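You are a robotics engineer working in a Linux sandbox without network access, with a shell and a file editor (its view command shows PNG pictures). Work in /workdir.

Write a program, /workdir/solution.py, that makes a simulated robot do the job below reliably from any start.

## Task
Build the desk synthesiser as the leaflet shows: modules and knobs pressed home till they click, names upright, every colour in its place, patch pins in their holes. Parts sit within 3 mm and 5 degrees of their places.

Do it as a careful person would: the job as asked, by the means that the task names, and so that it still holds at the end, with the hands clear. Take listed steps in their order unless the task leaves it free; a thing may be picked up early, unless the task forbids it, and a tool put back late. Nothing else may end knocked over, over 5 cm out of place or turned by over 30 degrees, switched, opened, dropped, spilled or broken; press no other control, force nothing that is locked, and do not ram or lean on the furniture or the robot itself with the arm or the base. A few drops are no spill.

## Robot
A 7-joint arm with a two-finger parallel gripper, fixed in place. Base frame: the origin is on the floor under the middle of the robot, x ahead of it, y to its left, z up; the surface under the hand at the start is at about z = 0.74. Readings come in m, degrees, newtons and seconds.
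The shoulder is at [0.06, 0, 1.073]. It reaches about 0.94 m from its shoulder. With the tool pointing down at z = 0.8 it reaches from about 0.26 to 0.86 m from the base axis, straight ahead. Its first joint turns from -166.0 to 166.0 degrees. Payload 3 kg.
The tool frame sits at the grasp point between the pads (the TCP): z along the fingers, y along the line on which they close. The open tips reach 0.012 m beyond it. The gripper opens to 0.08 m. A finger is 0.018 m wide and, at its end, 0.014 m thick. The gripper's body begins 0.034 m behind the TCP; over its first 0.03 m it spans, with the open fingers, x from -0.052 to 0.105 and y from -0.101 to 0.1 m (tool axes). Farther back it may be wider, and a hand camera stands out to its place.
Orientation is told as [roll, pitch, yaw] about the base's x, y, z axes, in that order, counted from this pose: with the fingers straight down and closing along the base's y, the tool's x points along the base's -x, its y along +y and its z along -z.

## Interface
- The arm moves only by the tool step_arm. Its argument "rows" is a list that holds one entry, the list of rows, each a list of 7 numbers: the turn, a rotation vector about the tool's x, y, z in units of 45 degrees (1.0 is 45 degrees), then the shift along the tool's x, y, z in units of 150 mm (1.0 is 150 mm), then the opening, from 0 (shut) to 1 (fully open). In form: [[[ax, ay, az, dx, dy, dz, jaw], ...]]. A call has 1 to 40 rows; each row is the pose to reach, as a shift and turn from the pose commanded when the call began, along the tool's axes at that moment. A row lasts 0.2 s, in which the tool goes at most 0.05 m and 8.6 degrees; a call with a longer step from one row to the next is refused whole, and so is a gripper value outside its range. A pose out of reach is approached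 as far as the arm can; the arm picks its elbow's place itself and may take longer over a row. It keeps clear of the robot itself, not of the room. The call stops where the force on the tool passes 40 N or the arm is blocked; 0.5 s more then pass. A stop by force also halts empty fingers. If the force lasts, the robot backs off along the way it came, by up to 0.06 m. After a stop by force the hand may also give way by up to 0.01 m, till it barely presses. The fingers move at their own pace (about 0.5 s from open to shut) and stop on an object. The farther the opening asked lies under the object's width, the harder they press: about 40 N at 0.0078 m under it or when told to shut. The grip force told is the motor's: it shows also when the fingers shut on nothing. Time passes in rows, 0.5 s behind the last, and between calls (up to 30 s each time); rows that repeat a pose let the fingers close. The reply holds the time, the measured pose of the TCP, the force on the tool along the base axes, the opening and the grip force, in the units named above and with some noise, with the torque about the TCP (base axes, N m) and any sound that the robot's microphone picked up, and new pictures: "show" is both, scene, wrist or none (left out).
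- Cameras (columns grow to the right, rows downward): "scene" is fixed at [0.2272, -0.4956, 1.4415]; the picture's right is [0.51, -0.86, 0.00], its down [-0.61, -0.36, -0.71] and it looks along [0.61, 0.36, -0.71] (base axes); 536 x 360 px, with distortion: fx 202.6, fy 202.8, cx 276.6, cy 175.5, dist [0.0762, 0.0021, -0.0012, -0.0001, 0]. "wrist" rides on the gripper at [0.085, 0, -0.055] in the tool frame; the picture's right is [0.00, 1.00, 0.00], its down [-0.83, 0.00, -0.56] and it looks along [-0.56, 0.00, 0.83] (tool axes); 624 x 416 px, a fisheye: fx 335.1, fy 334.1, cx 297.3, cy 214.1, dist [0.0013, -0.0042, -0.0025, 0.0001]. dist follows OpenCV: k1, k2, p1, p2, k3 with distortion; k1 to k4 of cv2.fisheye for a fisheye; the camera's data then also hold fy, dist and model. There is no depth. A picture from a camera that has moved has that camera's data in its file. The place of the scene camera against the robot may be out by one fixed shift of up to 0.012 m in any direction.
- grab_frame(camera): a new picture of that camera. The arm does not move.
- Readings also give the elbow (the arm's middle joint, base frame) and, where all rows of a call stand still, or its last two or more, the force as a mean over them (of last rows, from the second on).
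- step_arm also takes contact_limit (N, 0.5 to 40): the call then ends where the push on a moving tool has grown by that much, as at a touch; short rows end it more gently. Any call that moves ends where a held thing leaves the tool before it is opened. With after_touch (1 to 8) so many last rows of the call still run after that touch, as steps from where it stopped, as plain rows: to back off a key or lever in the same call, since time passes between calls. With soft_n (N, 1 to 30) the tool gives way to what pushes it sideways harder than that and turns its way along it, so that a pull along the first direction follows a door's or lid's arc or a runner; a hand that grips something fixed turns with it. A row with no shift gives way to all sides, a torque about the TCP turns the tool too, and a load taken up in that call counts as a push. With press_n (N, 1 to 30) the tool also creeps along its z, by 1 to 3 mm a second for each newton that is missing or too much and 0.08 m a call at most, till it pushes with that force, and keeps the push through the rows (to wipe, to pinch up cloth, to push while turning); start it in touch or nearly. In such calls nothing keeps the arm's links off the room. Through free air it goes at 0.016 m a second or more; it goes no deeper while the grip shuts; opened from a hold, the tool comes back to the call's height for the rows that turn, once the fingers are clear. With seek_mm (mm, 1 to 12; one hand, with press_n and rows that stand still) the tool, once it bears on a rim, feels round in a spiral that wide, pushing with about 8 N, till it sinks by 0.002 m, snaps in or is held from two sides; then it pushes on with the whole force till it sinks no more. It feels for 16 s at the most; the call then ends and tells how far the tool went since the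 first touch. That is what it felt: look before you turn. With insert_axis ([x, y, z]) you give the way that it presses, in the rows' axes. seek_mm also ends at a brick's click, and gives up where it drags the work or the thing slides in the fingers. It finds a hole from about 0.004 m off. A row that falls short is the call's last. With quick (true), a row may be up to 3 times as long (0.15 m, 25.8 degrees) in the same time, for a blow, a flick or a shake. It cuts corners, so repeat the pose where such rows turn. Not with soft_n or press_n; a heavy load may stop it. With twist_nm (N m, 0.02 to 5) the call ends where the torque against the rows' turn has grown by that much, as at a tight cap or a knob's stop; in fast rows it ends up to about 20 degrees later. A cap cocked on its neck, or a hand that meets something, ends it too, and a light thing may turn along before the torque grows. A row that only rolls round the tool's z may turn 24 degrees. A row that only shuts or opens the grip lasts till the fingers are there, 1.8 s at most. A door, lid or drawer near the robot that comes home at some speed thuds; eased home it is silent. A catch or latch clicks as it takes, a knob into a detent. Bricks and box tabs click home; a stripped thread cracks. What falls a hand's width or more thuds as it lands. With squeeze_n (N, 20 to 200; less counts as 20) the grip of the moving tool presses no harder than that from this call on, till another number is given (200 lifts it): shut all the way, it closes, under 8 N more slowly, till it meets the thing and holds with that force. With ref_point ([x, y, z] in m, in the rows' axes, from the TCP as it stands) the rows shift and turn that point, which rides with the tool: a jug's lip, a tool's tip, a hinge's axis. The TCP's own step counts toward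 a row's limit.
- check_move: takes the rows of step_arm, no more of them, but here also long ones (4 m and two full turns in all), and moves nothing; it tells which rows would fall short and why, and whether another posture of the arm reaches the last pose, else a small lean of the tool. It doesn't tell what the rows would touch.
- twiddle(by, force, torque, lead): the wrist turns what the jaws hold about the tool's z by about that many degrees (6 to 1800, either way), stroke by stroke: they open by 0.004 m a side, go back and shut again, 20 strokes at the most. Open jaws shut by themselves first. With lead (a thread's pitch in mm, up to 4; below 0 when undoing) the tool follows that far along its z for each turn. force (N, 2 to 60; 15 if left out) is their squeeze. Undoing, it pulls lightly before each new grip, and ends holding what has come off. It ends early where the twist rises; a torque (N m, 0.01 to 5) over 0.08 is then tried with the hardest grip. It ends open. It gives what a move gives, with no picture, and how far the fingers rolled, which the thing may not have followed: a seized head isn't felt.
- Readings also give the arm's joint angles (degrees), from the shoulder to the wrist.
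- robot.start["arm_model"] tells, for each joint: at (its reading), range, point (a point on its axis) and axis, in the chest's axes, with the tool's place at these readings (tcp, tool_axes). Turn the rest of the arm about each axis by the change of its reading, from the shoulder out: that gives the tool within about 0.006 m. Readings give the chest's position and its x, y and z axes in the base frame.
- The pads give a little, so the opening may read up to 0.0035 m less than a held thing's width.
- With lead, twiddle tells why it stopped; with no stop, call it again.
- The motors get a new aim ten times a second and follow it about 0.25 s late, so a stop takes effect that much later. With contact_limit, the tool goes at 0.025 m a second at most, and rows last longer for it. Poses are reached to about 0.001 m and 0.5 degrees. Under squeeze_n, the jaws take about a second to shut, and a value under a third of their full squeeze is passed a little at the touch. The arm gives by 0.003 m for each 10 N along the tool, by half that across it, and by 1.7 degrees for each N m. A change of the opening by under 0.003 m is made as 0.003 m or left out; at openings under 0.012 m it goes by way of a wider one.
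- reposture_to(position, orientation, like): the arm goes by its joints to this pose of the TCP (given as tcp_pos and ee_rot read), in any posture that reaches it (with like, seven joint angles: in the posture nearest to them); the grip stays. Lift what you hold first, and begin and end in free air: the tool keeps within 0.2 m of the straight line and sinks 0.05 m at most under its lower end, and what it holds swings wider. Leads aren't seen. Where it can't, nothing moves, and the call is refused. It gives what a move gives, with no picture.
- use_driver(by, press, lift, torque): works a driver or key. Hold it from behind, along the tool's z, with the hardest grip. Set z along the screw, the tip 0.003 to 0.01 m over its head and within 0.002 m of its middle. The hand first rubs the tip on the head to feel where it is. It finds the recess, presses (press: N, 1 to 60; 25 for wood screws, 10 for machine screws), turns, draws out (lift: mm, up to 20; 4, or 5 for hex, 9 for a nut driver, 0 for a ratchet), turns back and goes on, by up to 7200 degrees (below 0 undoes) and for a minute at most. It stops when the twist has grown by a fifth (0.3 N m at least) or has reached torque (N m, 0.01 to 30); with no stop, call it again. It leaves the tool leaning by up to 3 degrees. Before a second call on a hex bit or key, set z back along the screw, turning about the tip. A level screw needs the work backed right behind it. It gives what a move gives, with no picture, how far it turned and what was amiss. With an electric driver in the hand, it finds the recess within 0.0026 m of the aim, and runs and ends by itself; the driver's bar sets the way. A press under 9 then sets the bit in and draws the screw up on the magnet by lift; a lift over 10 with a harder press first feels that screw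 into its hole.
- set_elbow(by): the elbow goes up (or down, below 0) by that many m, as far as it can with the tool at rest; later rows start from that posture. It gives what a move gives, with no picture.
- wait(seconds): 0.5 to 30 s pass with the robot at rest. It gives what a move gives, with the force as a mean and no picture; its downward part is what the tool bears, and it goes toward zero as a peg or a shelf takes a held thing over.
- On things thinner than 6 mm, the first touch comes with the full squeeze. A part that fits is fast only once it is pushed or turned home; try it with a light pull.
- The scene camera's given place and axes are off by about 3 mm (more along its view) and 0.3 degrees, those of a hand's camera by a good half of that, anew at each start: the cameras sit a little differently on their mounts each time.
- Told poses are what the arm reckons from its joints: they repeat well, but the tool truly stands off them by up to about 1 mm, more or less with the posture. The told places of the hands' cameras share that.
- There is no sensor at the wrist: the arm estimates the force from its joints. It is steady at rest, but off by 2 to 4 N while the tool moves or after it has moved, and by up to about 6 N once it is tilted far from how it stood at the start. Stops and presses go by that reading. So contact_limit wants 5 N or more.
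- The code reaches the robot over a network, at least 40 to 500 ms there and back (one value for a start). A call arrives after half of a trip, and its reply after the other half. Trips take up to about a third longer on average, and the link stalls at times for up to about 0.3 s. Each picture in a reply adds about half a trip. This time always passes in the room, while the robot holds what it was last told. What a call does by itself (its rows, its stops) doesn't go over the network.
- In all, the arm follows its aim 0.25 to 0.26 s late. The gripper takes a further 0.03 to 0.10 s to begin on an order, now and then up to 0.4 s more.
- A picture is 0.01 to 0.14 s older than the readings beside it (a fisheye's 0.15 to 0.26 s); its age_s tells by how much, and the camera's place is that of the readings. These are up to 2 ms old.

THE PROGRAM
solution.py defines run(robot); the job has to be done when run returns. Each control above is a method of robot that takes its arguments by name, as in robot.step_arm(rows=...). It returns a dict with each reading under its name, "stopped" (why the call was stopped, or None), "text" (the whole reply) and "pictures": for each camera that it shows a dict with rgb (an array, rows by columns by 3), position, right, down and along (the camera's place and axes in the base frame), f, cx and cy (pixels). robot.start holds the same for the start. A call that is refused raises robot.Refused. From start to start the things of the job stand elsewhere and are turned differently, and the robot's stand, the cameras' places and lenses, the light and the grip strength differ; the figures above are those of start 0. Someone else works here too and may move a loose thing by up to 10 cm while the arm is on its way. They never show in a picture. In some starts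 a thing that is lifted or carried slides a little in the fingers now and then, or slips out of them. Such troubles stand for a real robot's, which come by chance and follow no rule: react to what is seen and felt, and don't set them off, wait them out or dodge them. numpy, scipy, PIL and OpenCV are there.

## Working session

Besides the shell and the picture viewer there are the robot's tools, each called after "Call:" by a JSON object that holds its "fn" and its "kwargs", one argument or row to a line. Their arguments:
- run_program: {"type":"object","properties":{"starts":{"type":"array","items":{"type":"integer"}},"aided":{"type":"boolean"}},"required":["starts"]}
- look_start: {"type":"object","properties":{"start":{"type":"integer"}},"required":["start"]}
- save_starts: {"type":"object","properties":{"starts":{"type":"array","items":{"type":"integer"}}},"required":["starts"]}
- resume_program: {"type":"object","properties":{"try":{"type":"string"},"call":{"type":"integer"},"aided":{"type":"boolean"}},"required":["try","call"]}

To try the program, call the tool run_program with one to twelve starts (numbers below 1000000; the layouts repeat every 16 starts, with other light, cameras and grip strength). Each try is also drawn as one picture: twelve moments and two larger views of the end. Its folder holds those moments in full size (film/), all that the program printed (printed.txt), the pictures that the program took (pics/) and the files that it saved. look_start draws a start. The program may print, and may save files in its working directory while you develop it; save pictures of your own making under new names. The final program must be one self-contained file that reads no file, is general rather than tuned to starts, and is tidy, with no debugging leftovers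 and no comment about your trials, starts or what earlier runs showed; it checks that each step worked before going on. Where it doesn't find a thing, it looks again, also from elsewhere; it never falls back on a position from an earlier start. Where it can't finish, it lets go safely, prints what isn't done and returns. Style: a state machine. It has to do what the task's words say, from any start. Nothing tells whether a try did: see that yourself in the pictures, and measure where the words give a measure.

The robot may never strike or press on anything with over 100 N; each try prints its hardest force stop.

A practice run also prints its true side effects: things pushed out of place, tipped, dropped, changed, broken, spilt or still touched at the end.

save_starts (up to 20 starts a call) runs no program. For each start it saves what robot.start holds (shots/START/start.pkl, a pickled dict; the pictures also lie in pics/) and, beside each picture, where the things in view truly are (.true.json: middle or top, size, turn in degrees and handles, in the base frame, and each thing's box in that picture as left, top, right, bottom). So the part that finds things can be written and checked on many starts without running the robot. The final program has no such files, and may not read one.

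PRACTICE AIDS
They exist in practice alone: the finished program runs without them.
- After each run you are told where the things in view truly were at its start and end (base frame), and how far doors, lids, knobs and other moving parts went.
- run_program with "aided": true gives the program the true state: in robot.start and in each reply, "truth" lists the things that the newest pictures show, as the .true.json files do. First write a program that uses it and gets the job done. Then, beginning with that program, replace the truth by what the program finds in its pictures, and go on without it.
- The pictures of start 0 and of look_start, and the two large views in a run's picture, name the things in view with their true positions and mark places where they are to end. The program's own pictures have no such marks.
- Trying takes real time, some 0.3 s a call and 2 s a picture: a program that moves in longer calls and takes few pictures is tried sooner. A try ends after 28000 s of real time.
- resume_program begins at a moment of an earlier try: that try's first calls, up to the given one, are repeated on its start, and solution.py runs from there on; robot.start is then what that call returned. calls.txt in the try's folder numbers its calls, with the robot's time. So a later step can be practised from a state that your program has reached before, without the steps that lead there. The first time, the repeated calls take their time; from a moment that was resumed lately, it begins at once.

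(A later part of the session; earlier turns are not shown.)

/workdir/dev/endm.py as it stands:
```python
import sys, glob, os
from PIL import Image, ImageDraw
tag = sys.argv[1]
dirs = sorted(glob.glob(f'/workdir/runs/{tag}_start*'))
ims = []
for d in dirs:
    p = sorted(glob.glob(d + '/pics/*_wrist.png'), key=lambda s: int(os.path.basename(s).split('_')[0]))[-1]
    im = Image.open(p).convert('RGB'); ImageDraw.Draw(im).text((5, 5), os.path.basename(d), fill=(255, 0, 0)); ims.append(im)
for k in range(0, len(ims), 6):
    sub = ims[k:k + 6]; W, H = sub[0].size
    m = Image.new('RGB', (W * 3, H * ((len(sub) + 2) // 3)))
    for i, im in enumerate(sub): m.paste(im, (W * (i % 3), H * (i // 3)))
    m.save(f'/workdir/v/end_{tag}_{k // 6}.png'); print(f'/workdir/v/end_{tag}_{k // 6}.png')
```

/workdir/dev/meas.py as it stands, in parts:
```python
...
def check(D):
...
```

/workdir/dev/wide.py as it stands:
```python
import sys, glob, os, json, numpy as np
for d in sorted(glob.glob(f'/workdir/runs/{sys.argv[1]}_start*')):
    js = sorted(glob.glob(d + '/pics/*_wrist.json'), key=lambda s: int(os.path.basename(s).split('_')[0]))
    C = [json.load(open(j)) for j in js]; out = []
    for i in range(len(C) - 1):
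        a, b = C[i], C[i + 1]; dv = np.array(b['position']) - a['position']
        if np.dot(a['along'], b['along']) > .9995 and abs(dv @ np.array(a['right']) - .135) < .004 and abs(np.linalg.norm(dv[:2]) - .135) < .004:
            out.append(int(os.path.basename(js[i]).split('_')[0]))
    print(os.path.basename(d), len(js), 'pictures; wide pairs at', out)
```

View /workdir/v/wide_a.png

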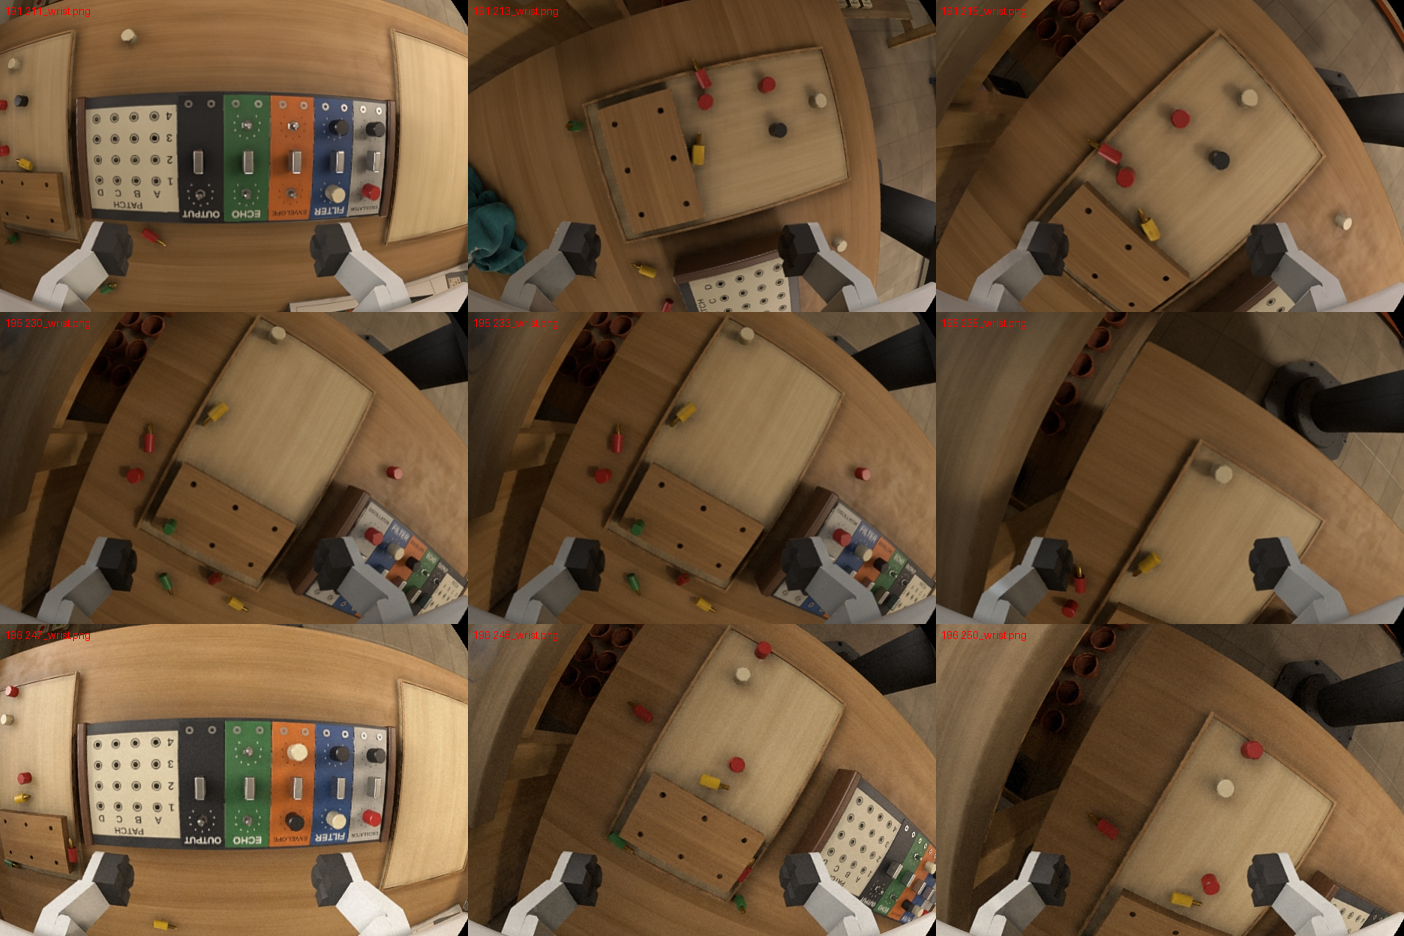

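View /workdir/v/wide_b.png

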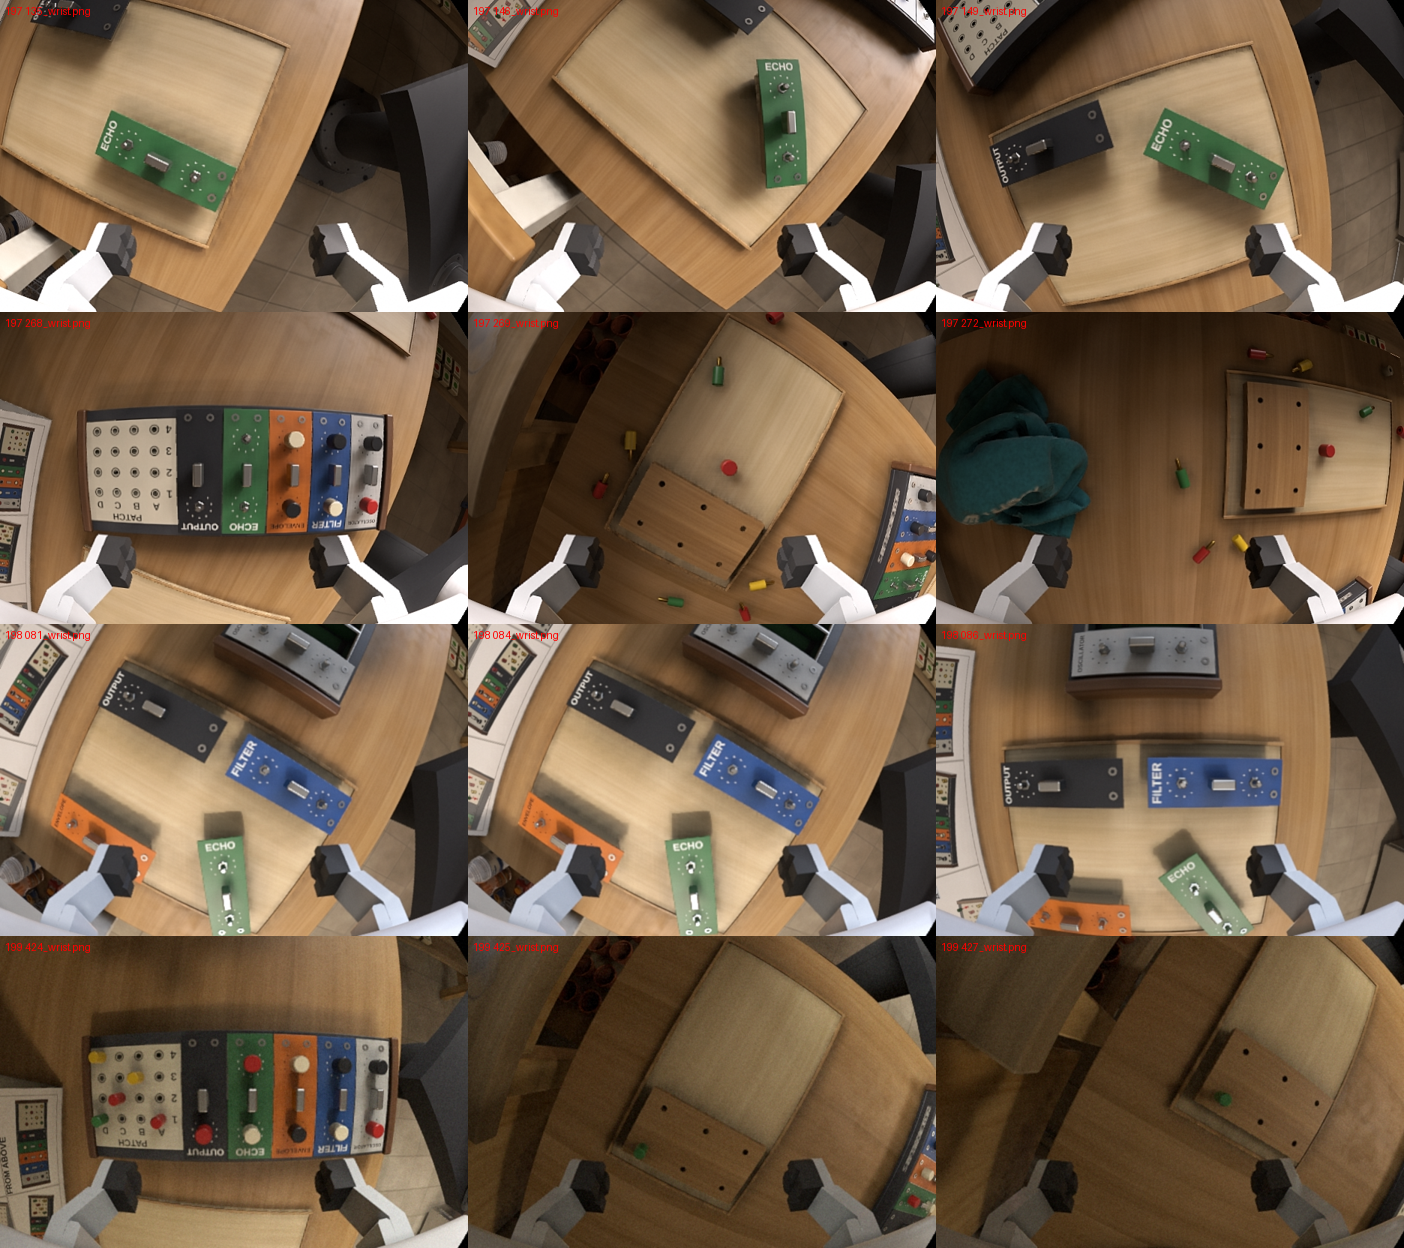

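Call:
{"fn": "run_program", "kwargs": {
  "starts": [202,203,204,205,206,207,208,209,210,211,212,213]
}}

```text
start 202: the program ran to its end; ended at 898 s after 380 calls; force stops 0; side effects: none; picture: runs/042_start202/film.png
truly, at the start (base frame, m): synthesiser case middle [0.441, 0.335, 0.762], turned -50.0 degrees; patch pin middle [0.789, 0.248, 0.746], turned 93.0 degrees; patch pin middle [0.705, 0.066, 0.752], turned 64.0 degrees; patch pin middle [0.73, 0.018, 0.746], turned -101.0 degrees; patch pin middle [0.732, 0.263, 0.746], turned -178.0 degrees; patch pin middle [0.75, 0.134, 0.764], turned -45.0 degrees; patch pin middle [0.661, 0.315, 0.746], turned 0.0 degrees; oscillator module middle [0.252, 0.599, 0.769], turned -48.0 degrees; filter module middle [0.192, 0.443, 0.769], turned -48.0 degrees; envelope module middle [0.202, 0.655, 0.769], turned -48.0 degrees; echo module middle [0.127, 0.503, 0.769], turned 157.0 degrees; output module middle [0.303, 0.544, 0.769], turned -48.0 degrees; round knob middle [0.49, 0.125, 0.748], turned 128.0 degrees; round knob middle [0.598, 0.053, 0.754], turned 45.0 degrees; round knob middle [0.598, -0.018, 0.754], turned 45.0 degrees; round knob middle [0.447, 0.082, 0.748], turned 88.0 degrees
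truly, at the end (base frame, m): synthesiser case middle [0.44, 0.335, 0.762], turned -50.0 degrees; patch pin middle [0.526, 0.233, 0.783], turned -64.0 degrees; patch pin middle [0.514, 0.282, 0.783], turned -113.0 degrees; patch pin middle [0.507, 0.188, 0.783], turned -137.0 degrees; patch pin middle [0.495, 0.237, 0.783], turned 65.0 degrees; patch pin middle [0.557, 0.232, 0.783], turned -126.0 degrees; patch pin middle [0.464, 0.239, 0.783], turned 68.0 degrees; oscillator module middle [0.348, 0.443, 0.777], turned -50.0 degrees; filter module middle [0.378, 0.408, 0.777], turned -49.0 degrees; envelope module middle [0.408, 0.373, 0.777], turned -50.0 degrees; echo module middle [0.438, 0.338, 0.777], turned -49.0 degrees; output module middle [0.468, 0.303, 0.777], turned -49.0 degrees; round knob middle [0.412, 0.315, 0.793], turned 128.0 degrees; round knob middle [0.322, 0.421, 0.793], turned 40.0 degrees; round knob middle [0.464, 0.36, 0.793], turned 40.0 degrees; round knob middle [0.434, 0.395, 0.793], turned 84.0 degrees
truly, parts that move: kitchen scale tare button slides from 0 (shut) to 2 (open) mm: -0 at the start, -0 to -0 on the way, -0 at the end

start 203: the program ran to its end; ended at 1092 s after 426 calls; force stops 0; side effects: none; picture: runs/042_start203/film.png
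truly, at the start (base frame, m): synthesiser case middle [0.576, 0.376, 0.762], turned 52.0 degrees; patch pin middle [0.761, 0.342, 0.746], turned -163.0 degrees; patch pin middle [0.857, 0.116, 0.752], turned -136.0 degrees; patch pin middle [0.836, 0.144, 0.752], turned 49.0 degrees; patch pin middle [0.772, 0.221, 0.746], turned 142.0 degrees; patch pin middle [0.809, 0.075, 0.752], turned -60.0 degrees; patch pin middle [0.779, 0.287, 0.746], turned -112.0 degrees; oscillator module middle [0.448, 0.641, 0.769], turned -35.0 degrees; filter module middle [0.422, 0.475, 0.769], turned -35.0 degrees; envelope module middle [0.387, 0.684, 0.769], turned -35.0 degrees; echo module middle [0.332, 0.543, 0.769], turned -122.0 degrees; output module middle [0.509, 0.598, 0.769], turned -35.0 degrees; round knob middle [0.698, 0.199, 0.748], turned 35.0 degrees; round knob middle [0.774, 0.088, 0.754], turned 45.0 degrees; round knob middle [0.772, -0.011, 0.754], turned -35.0 degrees; round knob middle [0.813, 0.174, 0.754], turned 145.0 degrees
truly, at the end (base frame, m): synthesiser case middle [0.575, 0.376, 0.762], turned 51.0 degrees; patch pin middle [0.657, 0.478, 0.783], turned -168.0 degrees; patch pin middle [0.612, 0.458, 0.783], turned 16.0 degrees; patch pin middle [0.66, 0.448, 0.783], turned 132.0 degrees; patch pin middle [0.706, 0.468, 0.783], turned -159.0 degrees; patch pin middle [0.653, 0.51, 0.783], turned 70.0 degrees; patch pin middle [0.664, 0.417, 0.783], turned -57.0 degrees; oscillator module middle [0.487, 0.265, 0.777], turned 51.0 degrees; filter module middle [0.515, 0.301, 0.777], turned 51.0 degrees; envelope module middle [0.544, 0.337, 0.777], turned 51.0 degrees; echo module middle [0.573, 0.373, 0.777], turned 52.0 degrees;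 output module middle [0.601, 0.409, 0.777], turned 51.0 degrees; round knob middle [0.599, 0.352, 0.793], turned 42.0 degrees; round knob middle [0.513, 0.244, 0.793], turned 52.0 degrees; round knob middle [0.546, 0.394, 0.793], turned 3.0 degrees; round knob middle [0.517, 0.358, 0.793], turned 109.0 degrees

start 204: the program ran to its end; ended at 933 s after 384 calls; force stops 0; side effects: none; picture: runs/042_start204/film.png
truly, at the start (base frame, m): synthesiser case middle [0.519, 0.405, 0.762], turned -46.0 degrees; patch pin middle [0.706, 0.432, 0.746], turned -73.0 degrees; patch pin middle [0.823, 0.123, 0.756], turned -75.0 degrees; patch pin middle [0.75, 0.205, 0.764], turned -45.0 degrees; patch pin middle [0.803, 0.324, 0.746], turned 25.0 degrees; patch pin middle [0.856, 0.204, 0.752], turned -44.0 degrees; patch pin middle [0.82, 0.278, 0.746], turned 17.0 degrees; oscillator module middle [0.32, 0.671, 0.769], turned -46.0 degrees; filter module middle [0.265, 0.513, 0.769], turned -46.0 degrees; envelope module middle [0.268, 0.725, 0.769], turned -46.0 degrees; echo module middle [0.203, 0.598, 0.769], turned -139.0 degrees; output module middle [0.373, 0.618, 0.769], turned -46.0 degrees; round knob middle [0.562, 0.197, 0.748], turned 57.0 degrees; round knob middle [0.666, 0.137, 0.754], turned 129.0 degrees; round knob middle [0.669, 0.022, 0.754], turned -44.0 degrees; round knob middle [0.627, 0.215, 0.748], turned 27.0 degrees
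truly, at the end (base frame, m): synthesiser case middle [0.519, 0.405, 0.762], turned -46.0 degrees; patch pin middle [0.596, 0.357, 0.783], turned -137.0 degrees; patch pin middle [0.611, 0.31, 0.783], turned 142.0 degrees; patch pin middle [0.58, 0.31, 0.783], turned -46.0 degrees; patch pin middle [0.594, 0.263, 0.783], turned 85.0 degrees; patch pin middle [0.548, 0.311, 0.783], turned 103.0 degrees; patch pin middle [0.641, 0.309, 0.783], turned -122.0 degrees; oscillator module middle [0.42, 0.507, 0.777], turned -46.0 degrees; filter module middle [0.452, 0.474, 0.777], turned -46.0 degrees; envelope module middle [0.484, 0.441, 0.777], turned -46.0 degrees; echo module middle [0.516, 0.407, 0.777], turned -46.0 degrees; output module middle [0.548, 0.374, 0.777], turned -46.0 degrees; round knob middle [0.492, 0.384, 0.793], turned 58.0 degrees; round knob middle [0.396, 0.483, 0.793], turned 127.0 degrees; round knob middle [0.541, 0.431, 0.793], turned -90.0 degrees; round knob middle [0.509, 0.464, 0.793], turned -20.0 degrees

start 205: the program ran to its end; ended at 951 s after 398 calls; force stops 0; side effects: none; picture: runs/042_start205/film.png
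truly, at the start (base frame, m): synthesiser case middle [0.565, 0.35, 0.762], turned -44.0 degrees; patch pin middle [0.872, 0.261, 0.746], turned 53.0 degrees; patch pin middle [0.845, 0.099, 0.75], turned 50.0 degrees; patch pin middle [0.785, 0.17, 0.764], turned -45.0 degrees; patch pin middle [0.744, 0.352, 0.746], turned -85.0 degrees; patch pin middle [0.69, 0.013, 0.752], turned 100.0 degrees; patch pin middle [0.842, 0.319, 0.746], turned 147.0 degrees; oscillator module middle [0.35, 0.626, 0.769], turned -45.0 degrees; filter module middle [0.297, 0.467, 0.769], turned -45.0 degrees; envelope module middle [0.297, 0.679, 0.769], turned -45.0 degrees; echo module middle [0.233, 0.537, 0.769], turned -63.0 degrees; output module middle [0.403, 0.573, 0.769], turned -45.0 degrees; round knob middle [0.673, 0.159, 0.754], turned 114.0 degrees; round knob middle [0.704, 0.088, 0.754], turned 45.0 degrees; round knob middle [0.906, 0.131, 0.748], turned -137.0 degrees; round knob middle [0.576, 0.195, 0.748], turned 114.0 degrees
truly, at the end (base frame, m): synthesiser case middle [0.566, 0.35, 0.762], turned -44.0 degrees; patch pin middle [0.645, 0.305, 0.783], turned 170.0 degrees; patch pin middle [0.661, 0.259, 0.783], turned 141.0 degrees; patch pin middle [0.63, 0.258, 0.783], turned -43.0 degrees; patch pin middle [0.647, 0.212, 0.783], turned -87.0 degrees; patch pin middle [0.598, 0.258, 0.783], turned 153.0 degrees; patch pin middle [0.693, 0.26, 0.783], turned -118.0 degrees; oscillator module middle [0.463, 0.448, 0.777], turned -44.0 degrees; filter module middle [0.496, 0.416, 0.777], turned -44.0 degrees; envelope module middle [0.529, 0.384, 0.777], turned -44.0 degrees; echo module middle [0.563, 0.353, 0.777], turned -44.0 degrees; output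 module middle [0.596, 0.321, 0.777], turned -44.0 degrees; round knob middle [0.486, 0.473, 0.793], turned 112.0 degrees; round knob middle [0.439, 0.423, 0.793], turned 47.0 degrees; round knob middle [0.52, 0.441, 0.793], turned 20.0 degrees; round knob middle [0.473, 0.392, 0.793], turned 124.0 degrees

start 206: the program ran to its end; ended at 1041 s after 408 calls; force stops 0; side effects: none; picture: runs/042_start206/film.png
truly, at the start (base frame, m): synthesiser case middle [0.531, 0.344, 0.762], turned -132.0 degrees; patch pin middle [0.8, 0.3, 0.746], turned 130.0 degrees; patch pin middle [0.885, 0.03, 0.746], turned -59.0 degrees; patch pin middle [0.721, 0.267, 0.746], turned 178.0 degrees; patch pin middle [0.805, -0.028, 0.746], turned 150.0 degrees; patch pin middle [0.832, 0.277, 0.746], turned -99.0 degrees; oscillator module middle [0.409, 0.609, 0.769], turned -35.0 degrees; filter module middle [0.383, 0.443, 0.769], turned -35.0 degrees; envelope module middle [0.348, 0.652, 0.769], turned -35.0 degrees; echo module middle [0.31, 0.495, 0.769], turned -50.0 degrees; output module middle [0.47, 0.565, 0.769], turned -35.0 degrees; round knob middle [0.674, 0.121, 0.748], turned -153.0 degrees; round knob middle [0.739, 0.053, 0.754], turned 45.0 degrees; round knob middle [0.724, -0.036, 0.754], turned 144.0 degrees; round knob middle [0.601, 0.085, 0.748], turned 11.0 degrees; round knob middle [0.742, 0.007, 0.754], turned -140.0 degrees
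truly, at the end (base frame, m): synthesiser case middle [0.53, 0.343, 0.762], turned -132.0 degrees; patch pin middle [0.487, 0.264, 0.783], turned -161.0 degrees; patch pin middle [0.441, 0.246, 0.783], turned -177.0 degrees; patch pin middle [0.394, 0.26, 0.783], turned 135.0 degrees; patch pin middle [0.439, 0.277, 0.783], turned 119.0 degrees; patch pin middle [0.438, 0.308, 0.783], turned -147.0 degrees; patch pin middle [0.442, 0.215, 0.783], turned -37.0 degrees; oscillator module middle [0.626, 0.448, 0.777], turned -132.0 degrees; filter module middle [0.595, 0.414, 0.777], turned -132.0 degrees; envelope module middle [0.564, 0.38, 0.777], turned -132.0 degrees; echo module middle [0.533, 0.346, 0.777], turned -132.0 degrees; output module middle [0.502, 0.312, 0.777], turned -133.0 degrees; round knob middle [0.527, 0.289, 0.793], turned -151.0 degrees; round knob middle [0.601, 0.471, 0.793], turned 48.0 degrees; round knob middle [0.558, 0.323, 0.793], turned 179.0 degrees; round knob middle [0.57, 0.437, 0.793], turned 18.0 degrees

start 207: the program ran to its end; ended at 920 s after 406 calls; force stops 1, the hardest at 40 N; side effects: none; picture: runs/042_start207/film.png
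truly, at the start (base frame, m): synthesiser case middle [0.64, -0.135, 0.762], turned -90.0 degrees; patch pin middle [0.743, -0.24, 0.746], turned -33.0 degrees; patch pin middle [0.626, -0.513, 0.754], turned -165.0 degrees; patch pin middle [0.648, -0.437, 0.752], turned 162.0 degrees; patch pin middle [0.751, -0.31, 0.746], turned -127.0 degrees; patch pin middle [0.774, -0.498, 0.756], turned 97.0 degrees; patch pin middle [0.831, -0.32, 0.746], turned 36.0 degrees; oscillator module middle [0.69, 0.195, 0.769], turned -90.0 degrees; filter module middle [0.54, 0.12, 0.769], turned -90.0 degrees; envelope module middle [0.69, 0.27, 0.769], turned -90.0 degrees; echo module middle [0.54, 0.27, 0.769], turned -90.0 degrees; output module middle [0.69, 0.12, 0.769], turned -90.0 degrees; round knob middle [0.574, -0.373, 0.754], turned -132.0 degrees; round knob middle [0.56, -0.435, 0.754], turned 0.0 degrees; round knob middle [0.503, -0.456, 0.754], turned -80.0 degrees; round knob middle [0.459, -0.301, 0.748], turned 29.0 degrees
truly, at the end (base frame, m): synthesiser case middle [0.64, -0.135, 0.762], turned -90.0 degrees; patch pin middle [0.662, -0.222, 0.783], turned -136.0 degrees; patch pin middle [0.64, -0.267, 0.783], turned 163.0 degrees; patch pin middle [0.618, -0.245, 0.783], turned 92.0 degrees; patch pin middle [0.596, -0.289, 0.783], turned 165.0 degrees; patch pin middle [0.596, -0.223, 0.783], turned 135.0 degrees; patch pin middle [0.662, -0.289, 0.783], turned 164.0 degrees; oscillator module middle [0.64, 0.007, 0.777], turned -90.0 degrees; filter module middle [0.64, -0.039, 0.777], turned -90.0 degrees; envelope module middle [0.64, -0.085, 0.777], turned -90.0 degrees; echo module middle [0.64, -0.131, 0.777], turned -90.0 degrees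; output module middle [0.64, -0.177, 0.777], turned -90.0 degrees; round knob middle [0.674, 0.007, 0.793], turned -132.0 degrees; round knob middle [0.674, -0.085, 0.793], turned -1.0 degrees; round knob middle [0.674, -0.131, 0.793], turned -73.0 degrees; round knob middle [0.606, -0.039, 0.793], turned 23.0 degrees

start 208: the program ran to its end; ended at 1003 s after 384 calls; force stops 0; side effects: none; picture: runs/042_start208/film.png
truly, at the start (base frame, m): synthesiser case middle [0.468, 0.357, 0.762], turned -142.0 degrees; patch pin middle [0.766, 0.284, 0.746], turned 30.0 degrees; oscillator module middle [0.324, 0.59, 0.769], turned -48.0 degrees; filter module middle [0.264, 0.434, 0.769], turned -48.0 degrees; envelope module middle [0.274, 0.646, 0.769], turned -48.0 degrees; echo module middle [0.163, 0.544, 0.769], turned -48.0 degrees; output module middle [0.375, 0.535, 0.769], turned -48.0 degrees; round knob middle [0.624, 0.225, 0.748], turned 118.0 degrees; round knob middle [0.668, 0.053, 0.754], turned 45.0 degrees; round knob middle [0.616, 0.001, 0.754], turned -123.0 degrees; round knob middle [0.507, 0.128, 0.748], turned 110.0 degrees; round knob middle [0.669, -0.079, 0.748], turned -90.0 degrees; round knob middle [0.812, 0.026, 0.748], turned -101.0 degrees; round knob middle [0.57, 0.147, 0.748], turned -35.0 degrees; round knob middle [0.704, 0.088, 0.754], turned 45.0 degrees; round knob middle [0.704, 0.018, 0.754], turned 45.0 degrees
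truly, at the end (base frame, m): synthesiser case middle [0.468, 0.357, 0.762], turned -142.0 degrees; patch pin middle [0.412, 0.285, 0.783], turned 174.0 degrees; patch pin middle [0.364, 0.277, 0.783], turned -154.0 degrees; patch pin middle [0.368, 0.307, 0.783], turned 80.0 degrees; patch pin middle [0.32, 0.297, 0.783], turned 53.0 degrees; patch pin middle [0.372, 0.338, 0.783], turned -124.0 degrees; patch pin middle [0.36, 0.245, 0.783], turned 169.0 degrees; oscillator module middle [0.581, 0.444, 0.777], turned -142.0 degrees; filter module middle [0.544, 0.416, 0.777], turned -142.0 degrees; envelope module middle [0.508, 0.388, 0.777], turned -142.0 degrees; echo module middle [0.471, 0.359, 0.777], turned -142.0 degrees; output module middle [0.435, 0.331, 0.777], turned -142.0 degrees; round knob middle [0.456, 0.305, 0.793], turned 105.0 degrees; round knob middle [0.529, 0.361, 0.793], turned 37.0 degrees; round knob middle [0.492, 0.333, 0.793], turned -124.0 degrees; round knob middle [0.523, 0.443, 0.793], turned 103.0 degrees
truly, parts that move: kitchen scale tare button slides from 0 (shut) to 2 (open) mm: -0 at the start, -0 to -0 on the way, -0 at the end

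start 209: the program ran to its end; ended at 1121 s after 420 calls; force stops 0; side effects: none; picture: runs/042_start209/film.png
truly, at the start (base frame, m): synthesiser case middle [0.517, 0.484, 0.762], turned -46.0 degrees; patch pin middle [0.723, 0.426, 0.746], turned 12.0 degrees; patch pin middle [0.739, 0.213, 0.752], turned 153.0 degrees; patch pin middle [0.767, 0.192, 0.752], turned 75.0 degrees; patch pin middle [0.775, 0.451, 0.746], turned -92.0 degrees; patch pin middle [0.649, 0.106, 0.754], turned 173.0 degrees; patch pin middle [0.691, 0.336, 0.752], turned 147.0 degrees; oscillator module middle [0.315, 0.732, 0.769], turned -45.0 degrees; filter module middle [0.262, 0.573, 0.769], turned -45.0 degrees; envelope module middle [0.262, 0.785, 0.769], turned -45.0 degrees; echo module middle [0.196, 0.631, 0.769], turned -13.0 degrees; output module middle [0.368, 0.679, 0.769], turned -45.0 degrees; round knob middle [0.528, 0.235, 0.748], turned -7.0 degrees; round knob middle [0.662, 0.17, 0.754], turned 102.0 degrees; round knob middle [0.882, 0.276, 0.748], turned 149.0 degrees; round knob middle [0.544, 0.301, 0.748], turned -81.0 degrees
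truly, at the end (base frame, m): synthesiser case middle [0.517, 0.484, 0.762], turned -46.0 degrees; patch pin middle [0.594, 0.436, 0.783], turned -139.0 degrees; patch pin middle [0.609, 0.389, 0.783], turned 148.0 degrees; patch pin middle [0.578, 0.389, 0.783], turned 75.0 degrees; patch pin middle [0.593, 0.343, 0.783], turned -155.0 degrees; patch pin middle [0.64, 0.388, 0.783], turned -149.0 degrees; patch pin middle [0.547, 0.39, 0.783], turned 134.0 degrees; oscillator module middle [0.418, 0.586, 0.777], turned -46.0 degrees; filter module middle [0.45, 0.553, 0.777], turned -46.0 degrees; envelope module middle [0.482, 0.52, 0.777], turned -46.0 degrees; echo module middle [0.514, 0.487, 0.777], turned -46.0 degrees; output module middle [0.546, 0.454, 0.777], turned -46.0 degrees; round knob middle [0.571, 0.477, 0.793], turned -15.0 degrees; round knob middle [0.426, 0.529, 0.793], turned 107.0 degrees; round knob middle [0.475, 0.576, 0.793], turned 149.0 degrees; round knob middle [0.507, 0.543, 0.793], turned -90.0 degrees

start 210: the program ran to its end; ended at 967 s after 420 calls; force stops 0; side effects: none; picture: runs/042_start210/film.png
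truly, at the start (base frame, m): synthesiser case middle [0.439, 0.305, 0.762], turned -122.0 degrees; patch pin middle [0.745, 0.26, 0.746], turned 27.0 degrees; patch pin middle [0.805, 0.057, 0.746], turned 130.0 degrees; patch pin middle [0.761, -0.039, 0.746], turned 85.0 degrees; patch pin middle [0.761, 0.197, 0.746], turned -73.0 degrees; patch pin middle [0.817, 0.1, 0.753], turned 67.0 degrees; patch pin middle [0.695, 0.194, 0.755], turned 150.0 degrees; oscillator module middle [0.301, 0.565, 0.769], turned -48.0 degrees; filter module middle [0.241, 0.408, 0.769], turned -48.0 degrees; envelope module middle [0.25, 0.62, 0.769], turned -48.0 degrees; echo module middle [0.177, 0.49, 0.769], turned -167.0 degrees; output module middle [0.351, 0.509, 0.769], turned -48.0 degrees; round knob middle [0.556, 0.041, 0.754], turned -174.0 degrees; round knob middle [0.587, -0.075, 0.748], turned -27.0 degrees; round knob middle [0.644, -0.073, 0.754], turned 97.0 degrees; round knob middle [0.66, 0.111, 0.754], turned 166.0 degrees
truly, at the end (base frame, m): synthesiser case middle [0.441, 0.304, 0.762], turned -123.0 degrees; patch pin middle [0.411, 0.218, 0.783], turned -170.0 degrees; patch pin middle [0.369, 0.193, 0.783], turned -163.0 degrees; patch pin middle [0.363, 0.224, 0.783], turned 162.0 degrees; patch pin middle [0.32, 0.198, 0.783], turned 12.0 degrees; patch pin middle [0.376, 0.163, 0.783], turned -138.0 degrees; patch pin middle [0.356, 0.254, 0.783], turned -90.0 degrees; oscillator module middle [0.518, 0.423, 0.777], turned -123.0 degrees; filter module middle [0.493, 0.385, 0.777], turned -123.0 degrees; envelope module middle [0.468, 0.346, 0.777], turned -123.0 degrees; echo module middle [0.443, 0.307, 0.777], turned -123.0 degrees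; output module middle [0.418, 0.269, 0.777], turned -123.0 degrees; round knob middle [0.546, 0.405, 0.793], turned -168.0 degrees; round knob middle [0.496, 0.327, 0.793], turned -73.0 degrees; round knob middle [0.439, 0.364, 0.793], turned 118.0 degrees; round knob middle [0.464, 0.403, 0.793], turned 126.0 degrees
truly, parts that move: kitchen scale tare button slides from 0 (shut) to 2 (open) mm: -0 at the start, -0 to -0 on the way, -0 at the end

start 211: the program ran to its end; ended at 1074 s after 426 calls; force stops 0; side effects: none; picture: runs/042_start211/film.png
truly, at the start (base frame, m): synthesiser case middle [0.504, 0.364, 0.762], turned 134.0 degrees; patch pin middle [0.757, 0.251, 0.754], turned 139.0 degrees; patch pin middle [0.785, 0.073, 0.746], turned 160.0 degrees; patch pin middle [0.711, 0.07, 0.752], turned -62.0 degrees; patch pin middle [0.743, 0.306, 0.746], turned 36.0 degrees; patch pin middle [0.823, 0.252, 0.746], turned 1.0 degrees; oscillator module middle [0.279, 0.626, 0.769], turned -45.0 degrees; filter module middle [0.226, 0.467, 0.769], turned -45.0 degrees; envelope module middle [0.226, 0.679, 0.769], turned -45.0 degrees; echo module middle [0.158, 0.547, 0.769], turned 82.0 degrees; output module middle [0.332, 0.573, 0.769], turned -45.0 degrees; round knob middle [0.505, 0.19, 0.748], turned -142.0 degrees; round knob middle [0.62, -0.001, 0.754], turned 57.0 degrees; round knob middle [0.545, 0.174, 0.748], turned -112.0 degrees; round knob middle [0.606, 0.039, 0.754], turned -175.0 degrees; round knob middle [0.74, 0.094, 0.754], turned -62.0 degrees
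truly, at the end (base frame, m): synthesiser case middle [0.503, 0.364, 0.762], turned 134.0 degrees; patch pin middle [0.412, 0.459, 0.783], turned 89.0 degrees; patch pin middle [0.426, 0.412, 0.783], turned -16.0 degrees; patch pin middle [0.428, 0.505, 0.783], turned 89.0 degrees; patch pin middle [0.443, 0.458, 0.783], turned -78.0 degrees; patch pin middle [0.38, 0.46, 0.783], turned 89.0 degrees; patch pin middle [0.473, 0.457, 0.783], turned -154.0 degrees; oscillator module middle [0.601, 0.261, 0.777], turned 134.0 degrees; filter module middle [0.57, 0.294, 0.777], turned 134.0 degrees; envelope module middle [0.538, 0.327, 0.777], turned 134.0 degrees; echo module middle [0.506, 0.361, 0.777], turned 134.0 degrees; output module middle [0.474, 0.394, 0.777], turned 133.0 degrees; round knob middle [0.53, 0.384, 0.793], turned -145.0 degrees; round knob middle [0.594, 0.318, 0.793], turned 99.0 degrees; round knob middle [0.562, 0.351, 0.793], turned 57.0 degrees; round knob middle [0.513, 0.304, 0.793], turned -114.0 degrees

start 212: the program ran to its end; ended at 936 s after 387 calls; force stops 0; side effects: none; picture: runs/042_start212/film.png
truly, at the start (base frame, m): synthesiser case middle [0.494, 0.369, 0.762], turned -44.0 degrees; patch pin middle [0.718, 0.281, 0.752], turned 135.0 degrees; patch pin middle [0.788, 0.076, 0.746], turned -144.0 degrees; patch pin middle [0.73, 0.173, 0.752], turned 57.0 degrees; patch pin middle [0.707, 0.445, 0.746], turned 37.0 degrees; patch pin middle [0.733, 0.327, 0.756], turned -146.0 degrees; oscillator module middle [0.315, 0.661, 0.769], turned -45.0 degrees; filter module middle [0.262, 0.502, 0.769], turned -45.0 degrees; envelope module middle [0.262, 0.714, 0.769], turned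 -45.0 degrees; echo module middle [0.161, 0.571, 0.769], turned 14.0 degrees; output module middle [0.368, 0.608, 0.769], turned -45.0 degrees; round knob middle [0.646, 0.204, 0.754], turned -10.0 degrees; round knob middle [0.668, 0.124, 0.754], turned 45.0 degrees; round knob middle [0.672, 0.069, 0.754], turned 88.0 degrees; round knob middle [0.504, 0.182, 0.748], turned 170.0 degrees; round knob middle [0.633, 0.088, 0.754], turned 45.0 degrees
truly, at the end (base frame, m): synthesiser case middle [0.494, 0.368, 0.762], turned -44.0 degrees; patch pin middle [0.589, 0.277, 0.783], turned -121.0 degrees; patch pin middle [0.572, 0.323, 0.783], turned -147.0 degrees; patch pin middle [0.557, 0.276, 0.783], turned 165.0 degrees; patch pin middle [0.574, 0.229, 0.783], turned -133.0 degrees; patch pin middle [0.526, 0.275, 0.783], turned 45.0 degrees; patch pin middle [0.62, 0.277, 0.783], turned 1.0 degrees; oscillator module middle [0.392, 0.467, 0.777], turned -44.0 degrees; filter module middle [0.425, 0.435, 0.777], turned -44.0 degrees; envelope module middle [0.458, 0.403, 0.777], turned -44.0 degrees; echo module middle [0.491, 0.371, 0.777], turned -44.0 degrees; output module middle [0.524, 0.339, 0.777], turned -44.0 degrees; round knob middle [0.548, 0.363, 0.793], turned -14.0 degrees; round knob middle [0.401, 0.41, 0.793], turned 46.0 degrees; round knob middle [0.514, 0.395, 0.793], turned 89.0 degrees; round knob middle [0.481, 0.427, 0.793], turned -176.0 degrees

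start 213: the program ran to its end; ended at 1052 s after 427 calls; force stops 0; side effects: none; picture: runs/042_start213/film.png
truly, at the start (base frame, m): synthesiser case middle [0.481, 0.347, 0.762], turned 69.0 degrees; patch pin middle [0.734, 0.297, 0.746], turned -174.0 degrees; patch pin middle [0.855, 0.085, 0.746], turned 135.0 degrees; patch pin middle [0.81, 0.052, 0.746], turned -18.0 degrees; patch pin middle [0.703, 0.261, 0.746], turned 84.0 degrees; patch pin middle [0.696, -0.002, 0.752], turned -20.0 degrees; oscillator module middle [0.32, 0.597, 0.769], turned -43.0 degrees; filter module middle [0.273, 0.436, 0.769], turned -43.0 degrees; envelope module middle [0.265, 0.648, 0.769], turned -43.0 degrees; echo module middle [0.186, 0.507, 0.769], turned -46.0 degrees; output module middle [0.375, 0.546, 0.769], turned -43.0 degrees; round knob middle [0.501, 0.085, 0.748], turned -30.0 degrees; round knob middle [0.654, 0.059, 0.754], turned 155.0 degrees; round knob middle [0.703, -0.099, 0.748], turned -123.0 degrees; round knob middle [0.59, 0.18, 0.748], turned -27.0 degrees; round knob middle [0.691, 0.021, 0.754], turned 118.0 degrees
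truly, at the end (base frame, m): synthesiser case middle [0.481, 0.346, 0.762], turned 69.0 degrees; patch pin middle [0.53, 0.47, 0.783], turned 153.0 degrees; patch pin middle [0.493, 0.437, 0.783], turned -38.0 degrees; patch pin middle [0.579, 0.474, 0.783], turned 167.0 degrees; patch pin middle [0.542, 0.44, 0.783], turned -65.0 degrees; patch pin middle [0.517, 0.498, 0.783], turned -141.0 degrees; patch pin middle [0.554, 0.412, 0.783], turned -112.0 degrees; oscillator module middle [0.429, 0.214, 0.777], turned 68.0 degrees; filter module middle [0.446, 0.257, 0.777], turned 69.0 degrees; envelope module middle [0.463, 0.3, 0.777], turned 68.0 degrees; echo module middle [0.48, 0.343, 0.777], turned 68.0 degrees; output module middle [0.497, 0.386, 0.777], turned 69.0 degrees; round knob middle [0.398, 0.227, 0.793], turned -36.0 degrees; round knob middle [0.461, 0.202, 0.793], turned 151.0 degrees; round knob middle [0.495, 0.287, 0.793], turned -163.0 degrees; round knob middle [0.431, 0.312, 0.793], turned -28.0 degrees
```

```bash
cd /workdir; python3 dev/endm.py 042; python3 dev/wide.py 042; cat runs/042_start*/printed.txt | wc -c; cmp solution.py dev/final_041.py && cmp solution.py runs/042_start213/solution.py && echo same; cat > dev/meas2.py <<'EOF'
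from meas import check
check({
202: ('440 335 -50', '526 233 514 282 507 188 495 237 557 232 464 239', '348 443 -50 378 408 -49 408 373 -50 438 338 -49 468 303 -49', '412 315 322 421 464 360 434 395'),
203: ('575 376 51', '657 478 612 458 660 448 706 468 653 510 664 417', '487 265 51 515 301 51 544 337 51 573 373 52 601 409 51', '599 352 513 244 546 394 517 358'),
204: ('519 405 -46', '596 357 611 310 580 310 594 263 548 311 641 309', '420 507 -46 452 474 -46 484 441 -46 516 407 -46 548 374 -46', '492 384 396 483 541 431 509 464'),
205: ('566 350 -44', '645 305 661 259 630 258 647 212 598 258 693 260', '463 448 -44 496 416 -44 529 384 -44 563 353 -44 596 321 -44', '486 473 439 423 520 441 473 392'),
206: ('530 343 -132', '487 264 441 246 394 260 439 277 438 308 442 215', '626 448 -132 595 414 -132 564 380 -132 533 346 -132 502 312 -133', '527 289 601 471 558 323 570 437'),
207: ('640 -135 -90', '662 -222 640 -267 618 -245 596 -289 596 -223 662 -289', '640 7 -90 640 -39 -90 640 -85 -90 640 -131 -90 640 -177 -90', '674 7 674 -85 674 -131 606 -39'),
208: ('468 357 -142', '412 285 364 277 368 307 320 297 372 338 360 245', '581 444 -142 544 416 -142 508 388 -142 471 359 -142 435 331 -142', '456 305 529 361 492 333 523 443'),
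209: ('517 484 -46', '594 436 609 389 578 389 593 343 640 388 547 390', '418 586 -46 450 553 -46 482 520 -46 514 487 -46 546 454 -46', '571 477 426 529 475 576 507 543'),
210: ('441 304 -123', '411 218 369 193 363 224 320 198 376 163 356 254', '518 423 -123 493 385 -123 468 346 -123 443 307 -123 418 269 -123', '546 405 496 327 439 364 464 403'),
211: ('503 364 134', '412 459 426 412 428 505 443 458 380 460 473 457', '601 261 134 570 294 134 538 327 134 506 361 134 474 394 133', '530 384 594 318 562 351 513 304'),
212: ('494 368 -44', '589 277 572 323 557 276 574 229 526 275 620 277', '392 467 -44 425 435 -44 458 403 -44 491 371 -44 524 339 -44', '548 363 401 410 514 395 481 427'),
213: ('481 346 69', '530 470 493 437 579 474 542 440 517 498 554 412', '429 214 68 446 257 69 463 300 68 480 343 68 497 386 69', '398 227 461 202 495 287 431 312'),
})
EOF
cd dev && python3 meas2.py
```

```text
/workdir/v/end_042_0.png
/workdir/v/end_042_1.png
042_start202 115 pictures; wide pairs at []
042_start203 132 pictures; wide pairs at [369, 371, 419, 442, 454, 456]
042_start204 113 pictures; wide pairs at []
042_start205 118 pictures; wide pairs at [227]
042_start206 115 pictures; wide pairs at [215]
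042_start207 120 pictures; wide pairs at [229]
042_start208 109 pictures; wide pairs at [196]
042_start209 129 pictures; wide pairs at []
042_start210 129 pictures; wide pairs at [372, 376]
042_start211 130 pictures; wide pairs at []
042_start212 115 pictures; wide pairs at [179]
042_start213 126 pictures; wide pairs at []
0
same
202 worst 1.6 mm worst module turn 1 deg
203 worst 1.2 mm worst module turn 1 deg
204 worst 1.6 mm worst module turn 0 deg
205 worst 1.8 mm worst module turn 0 deg
206 worst 1.3 mm worst module turn 1 deg
207 worst 1.0 mm worst module turn 0 deg
208 worst 1.7 mm worst module turn 0 deg
209 worst 1.6 mm worst module turn 0 deg
210 worst 1.0 mm worst module turn 0 deg
211 worst 1.4 mm worst module turn 1 deg
212 worst 1.3 mm worst module turn 0 deg
213 worst 2.1 mm worst module turn 1 deg
```

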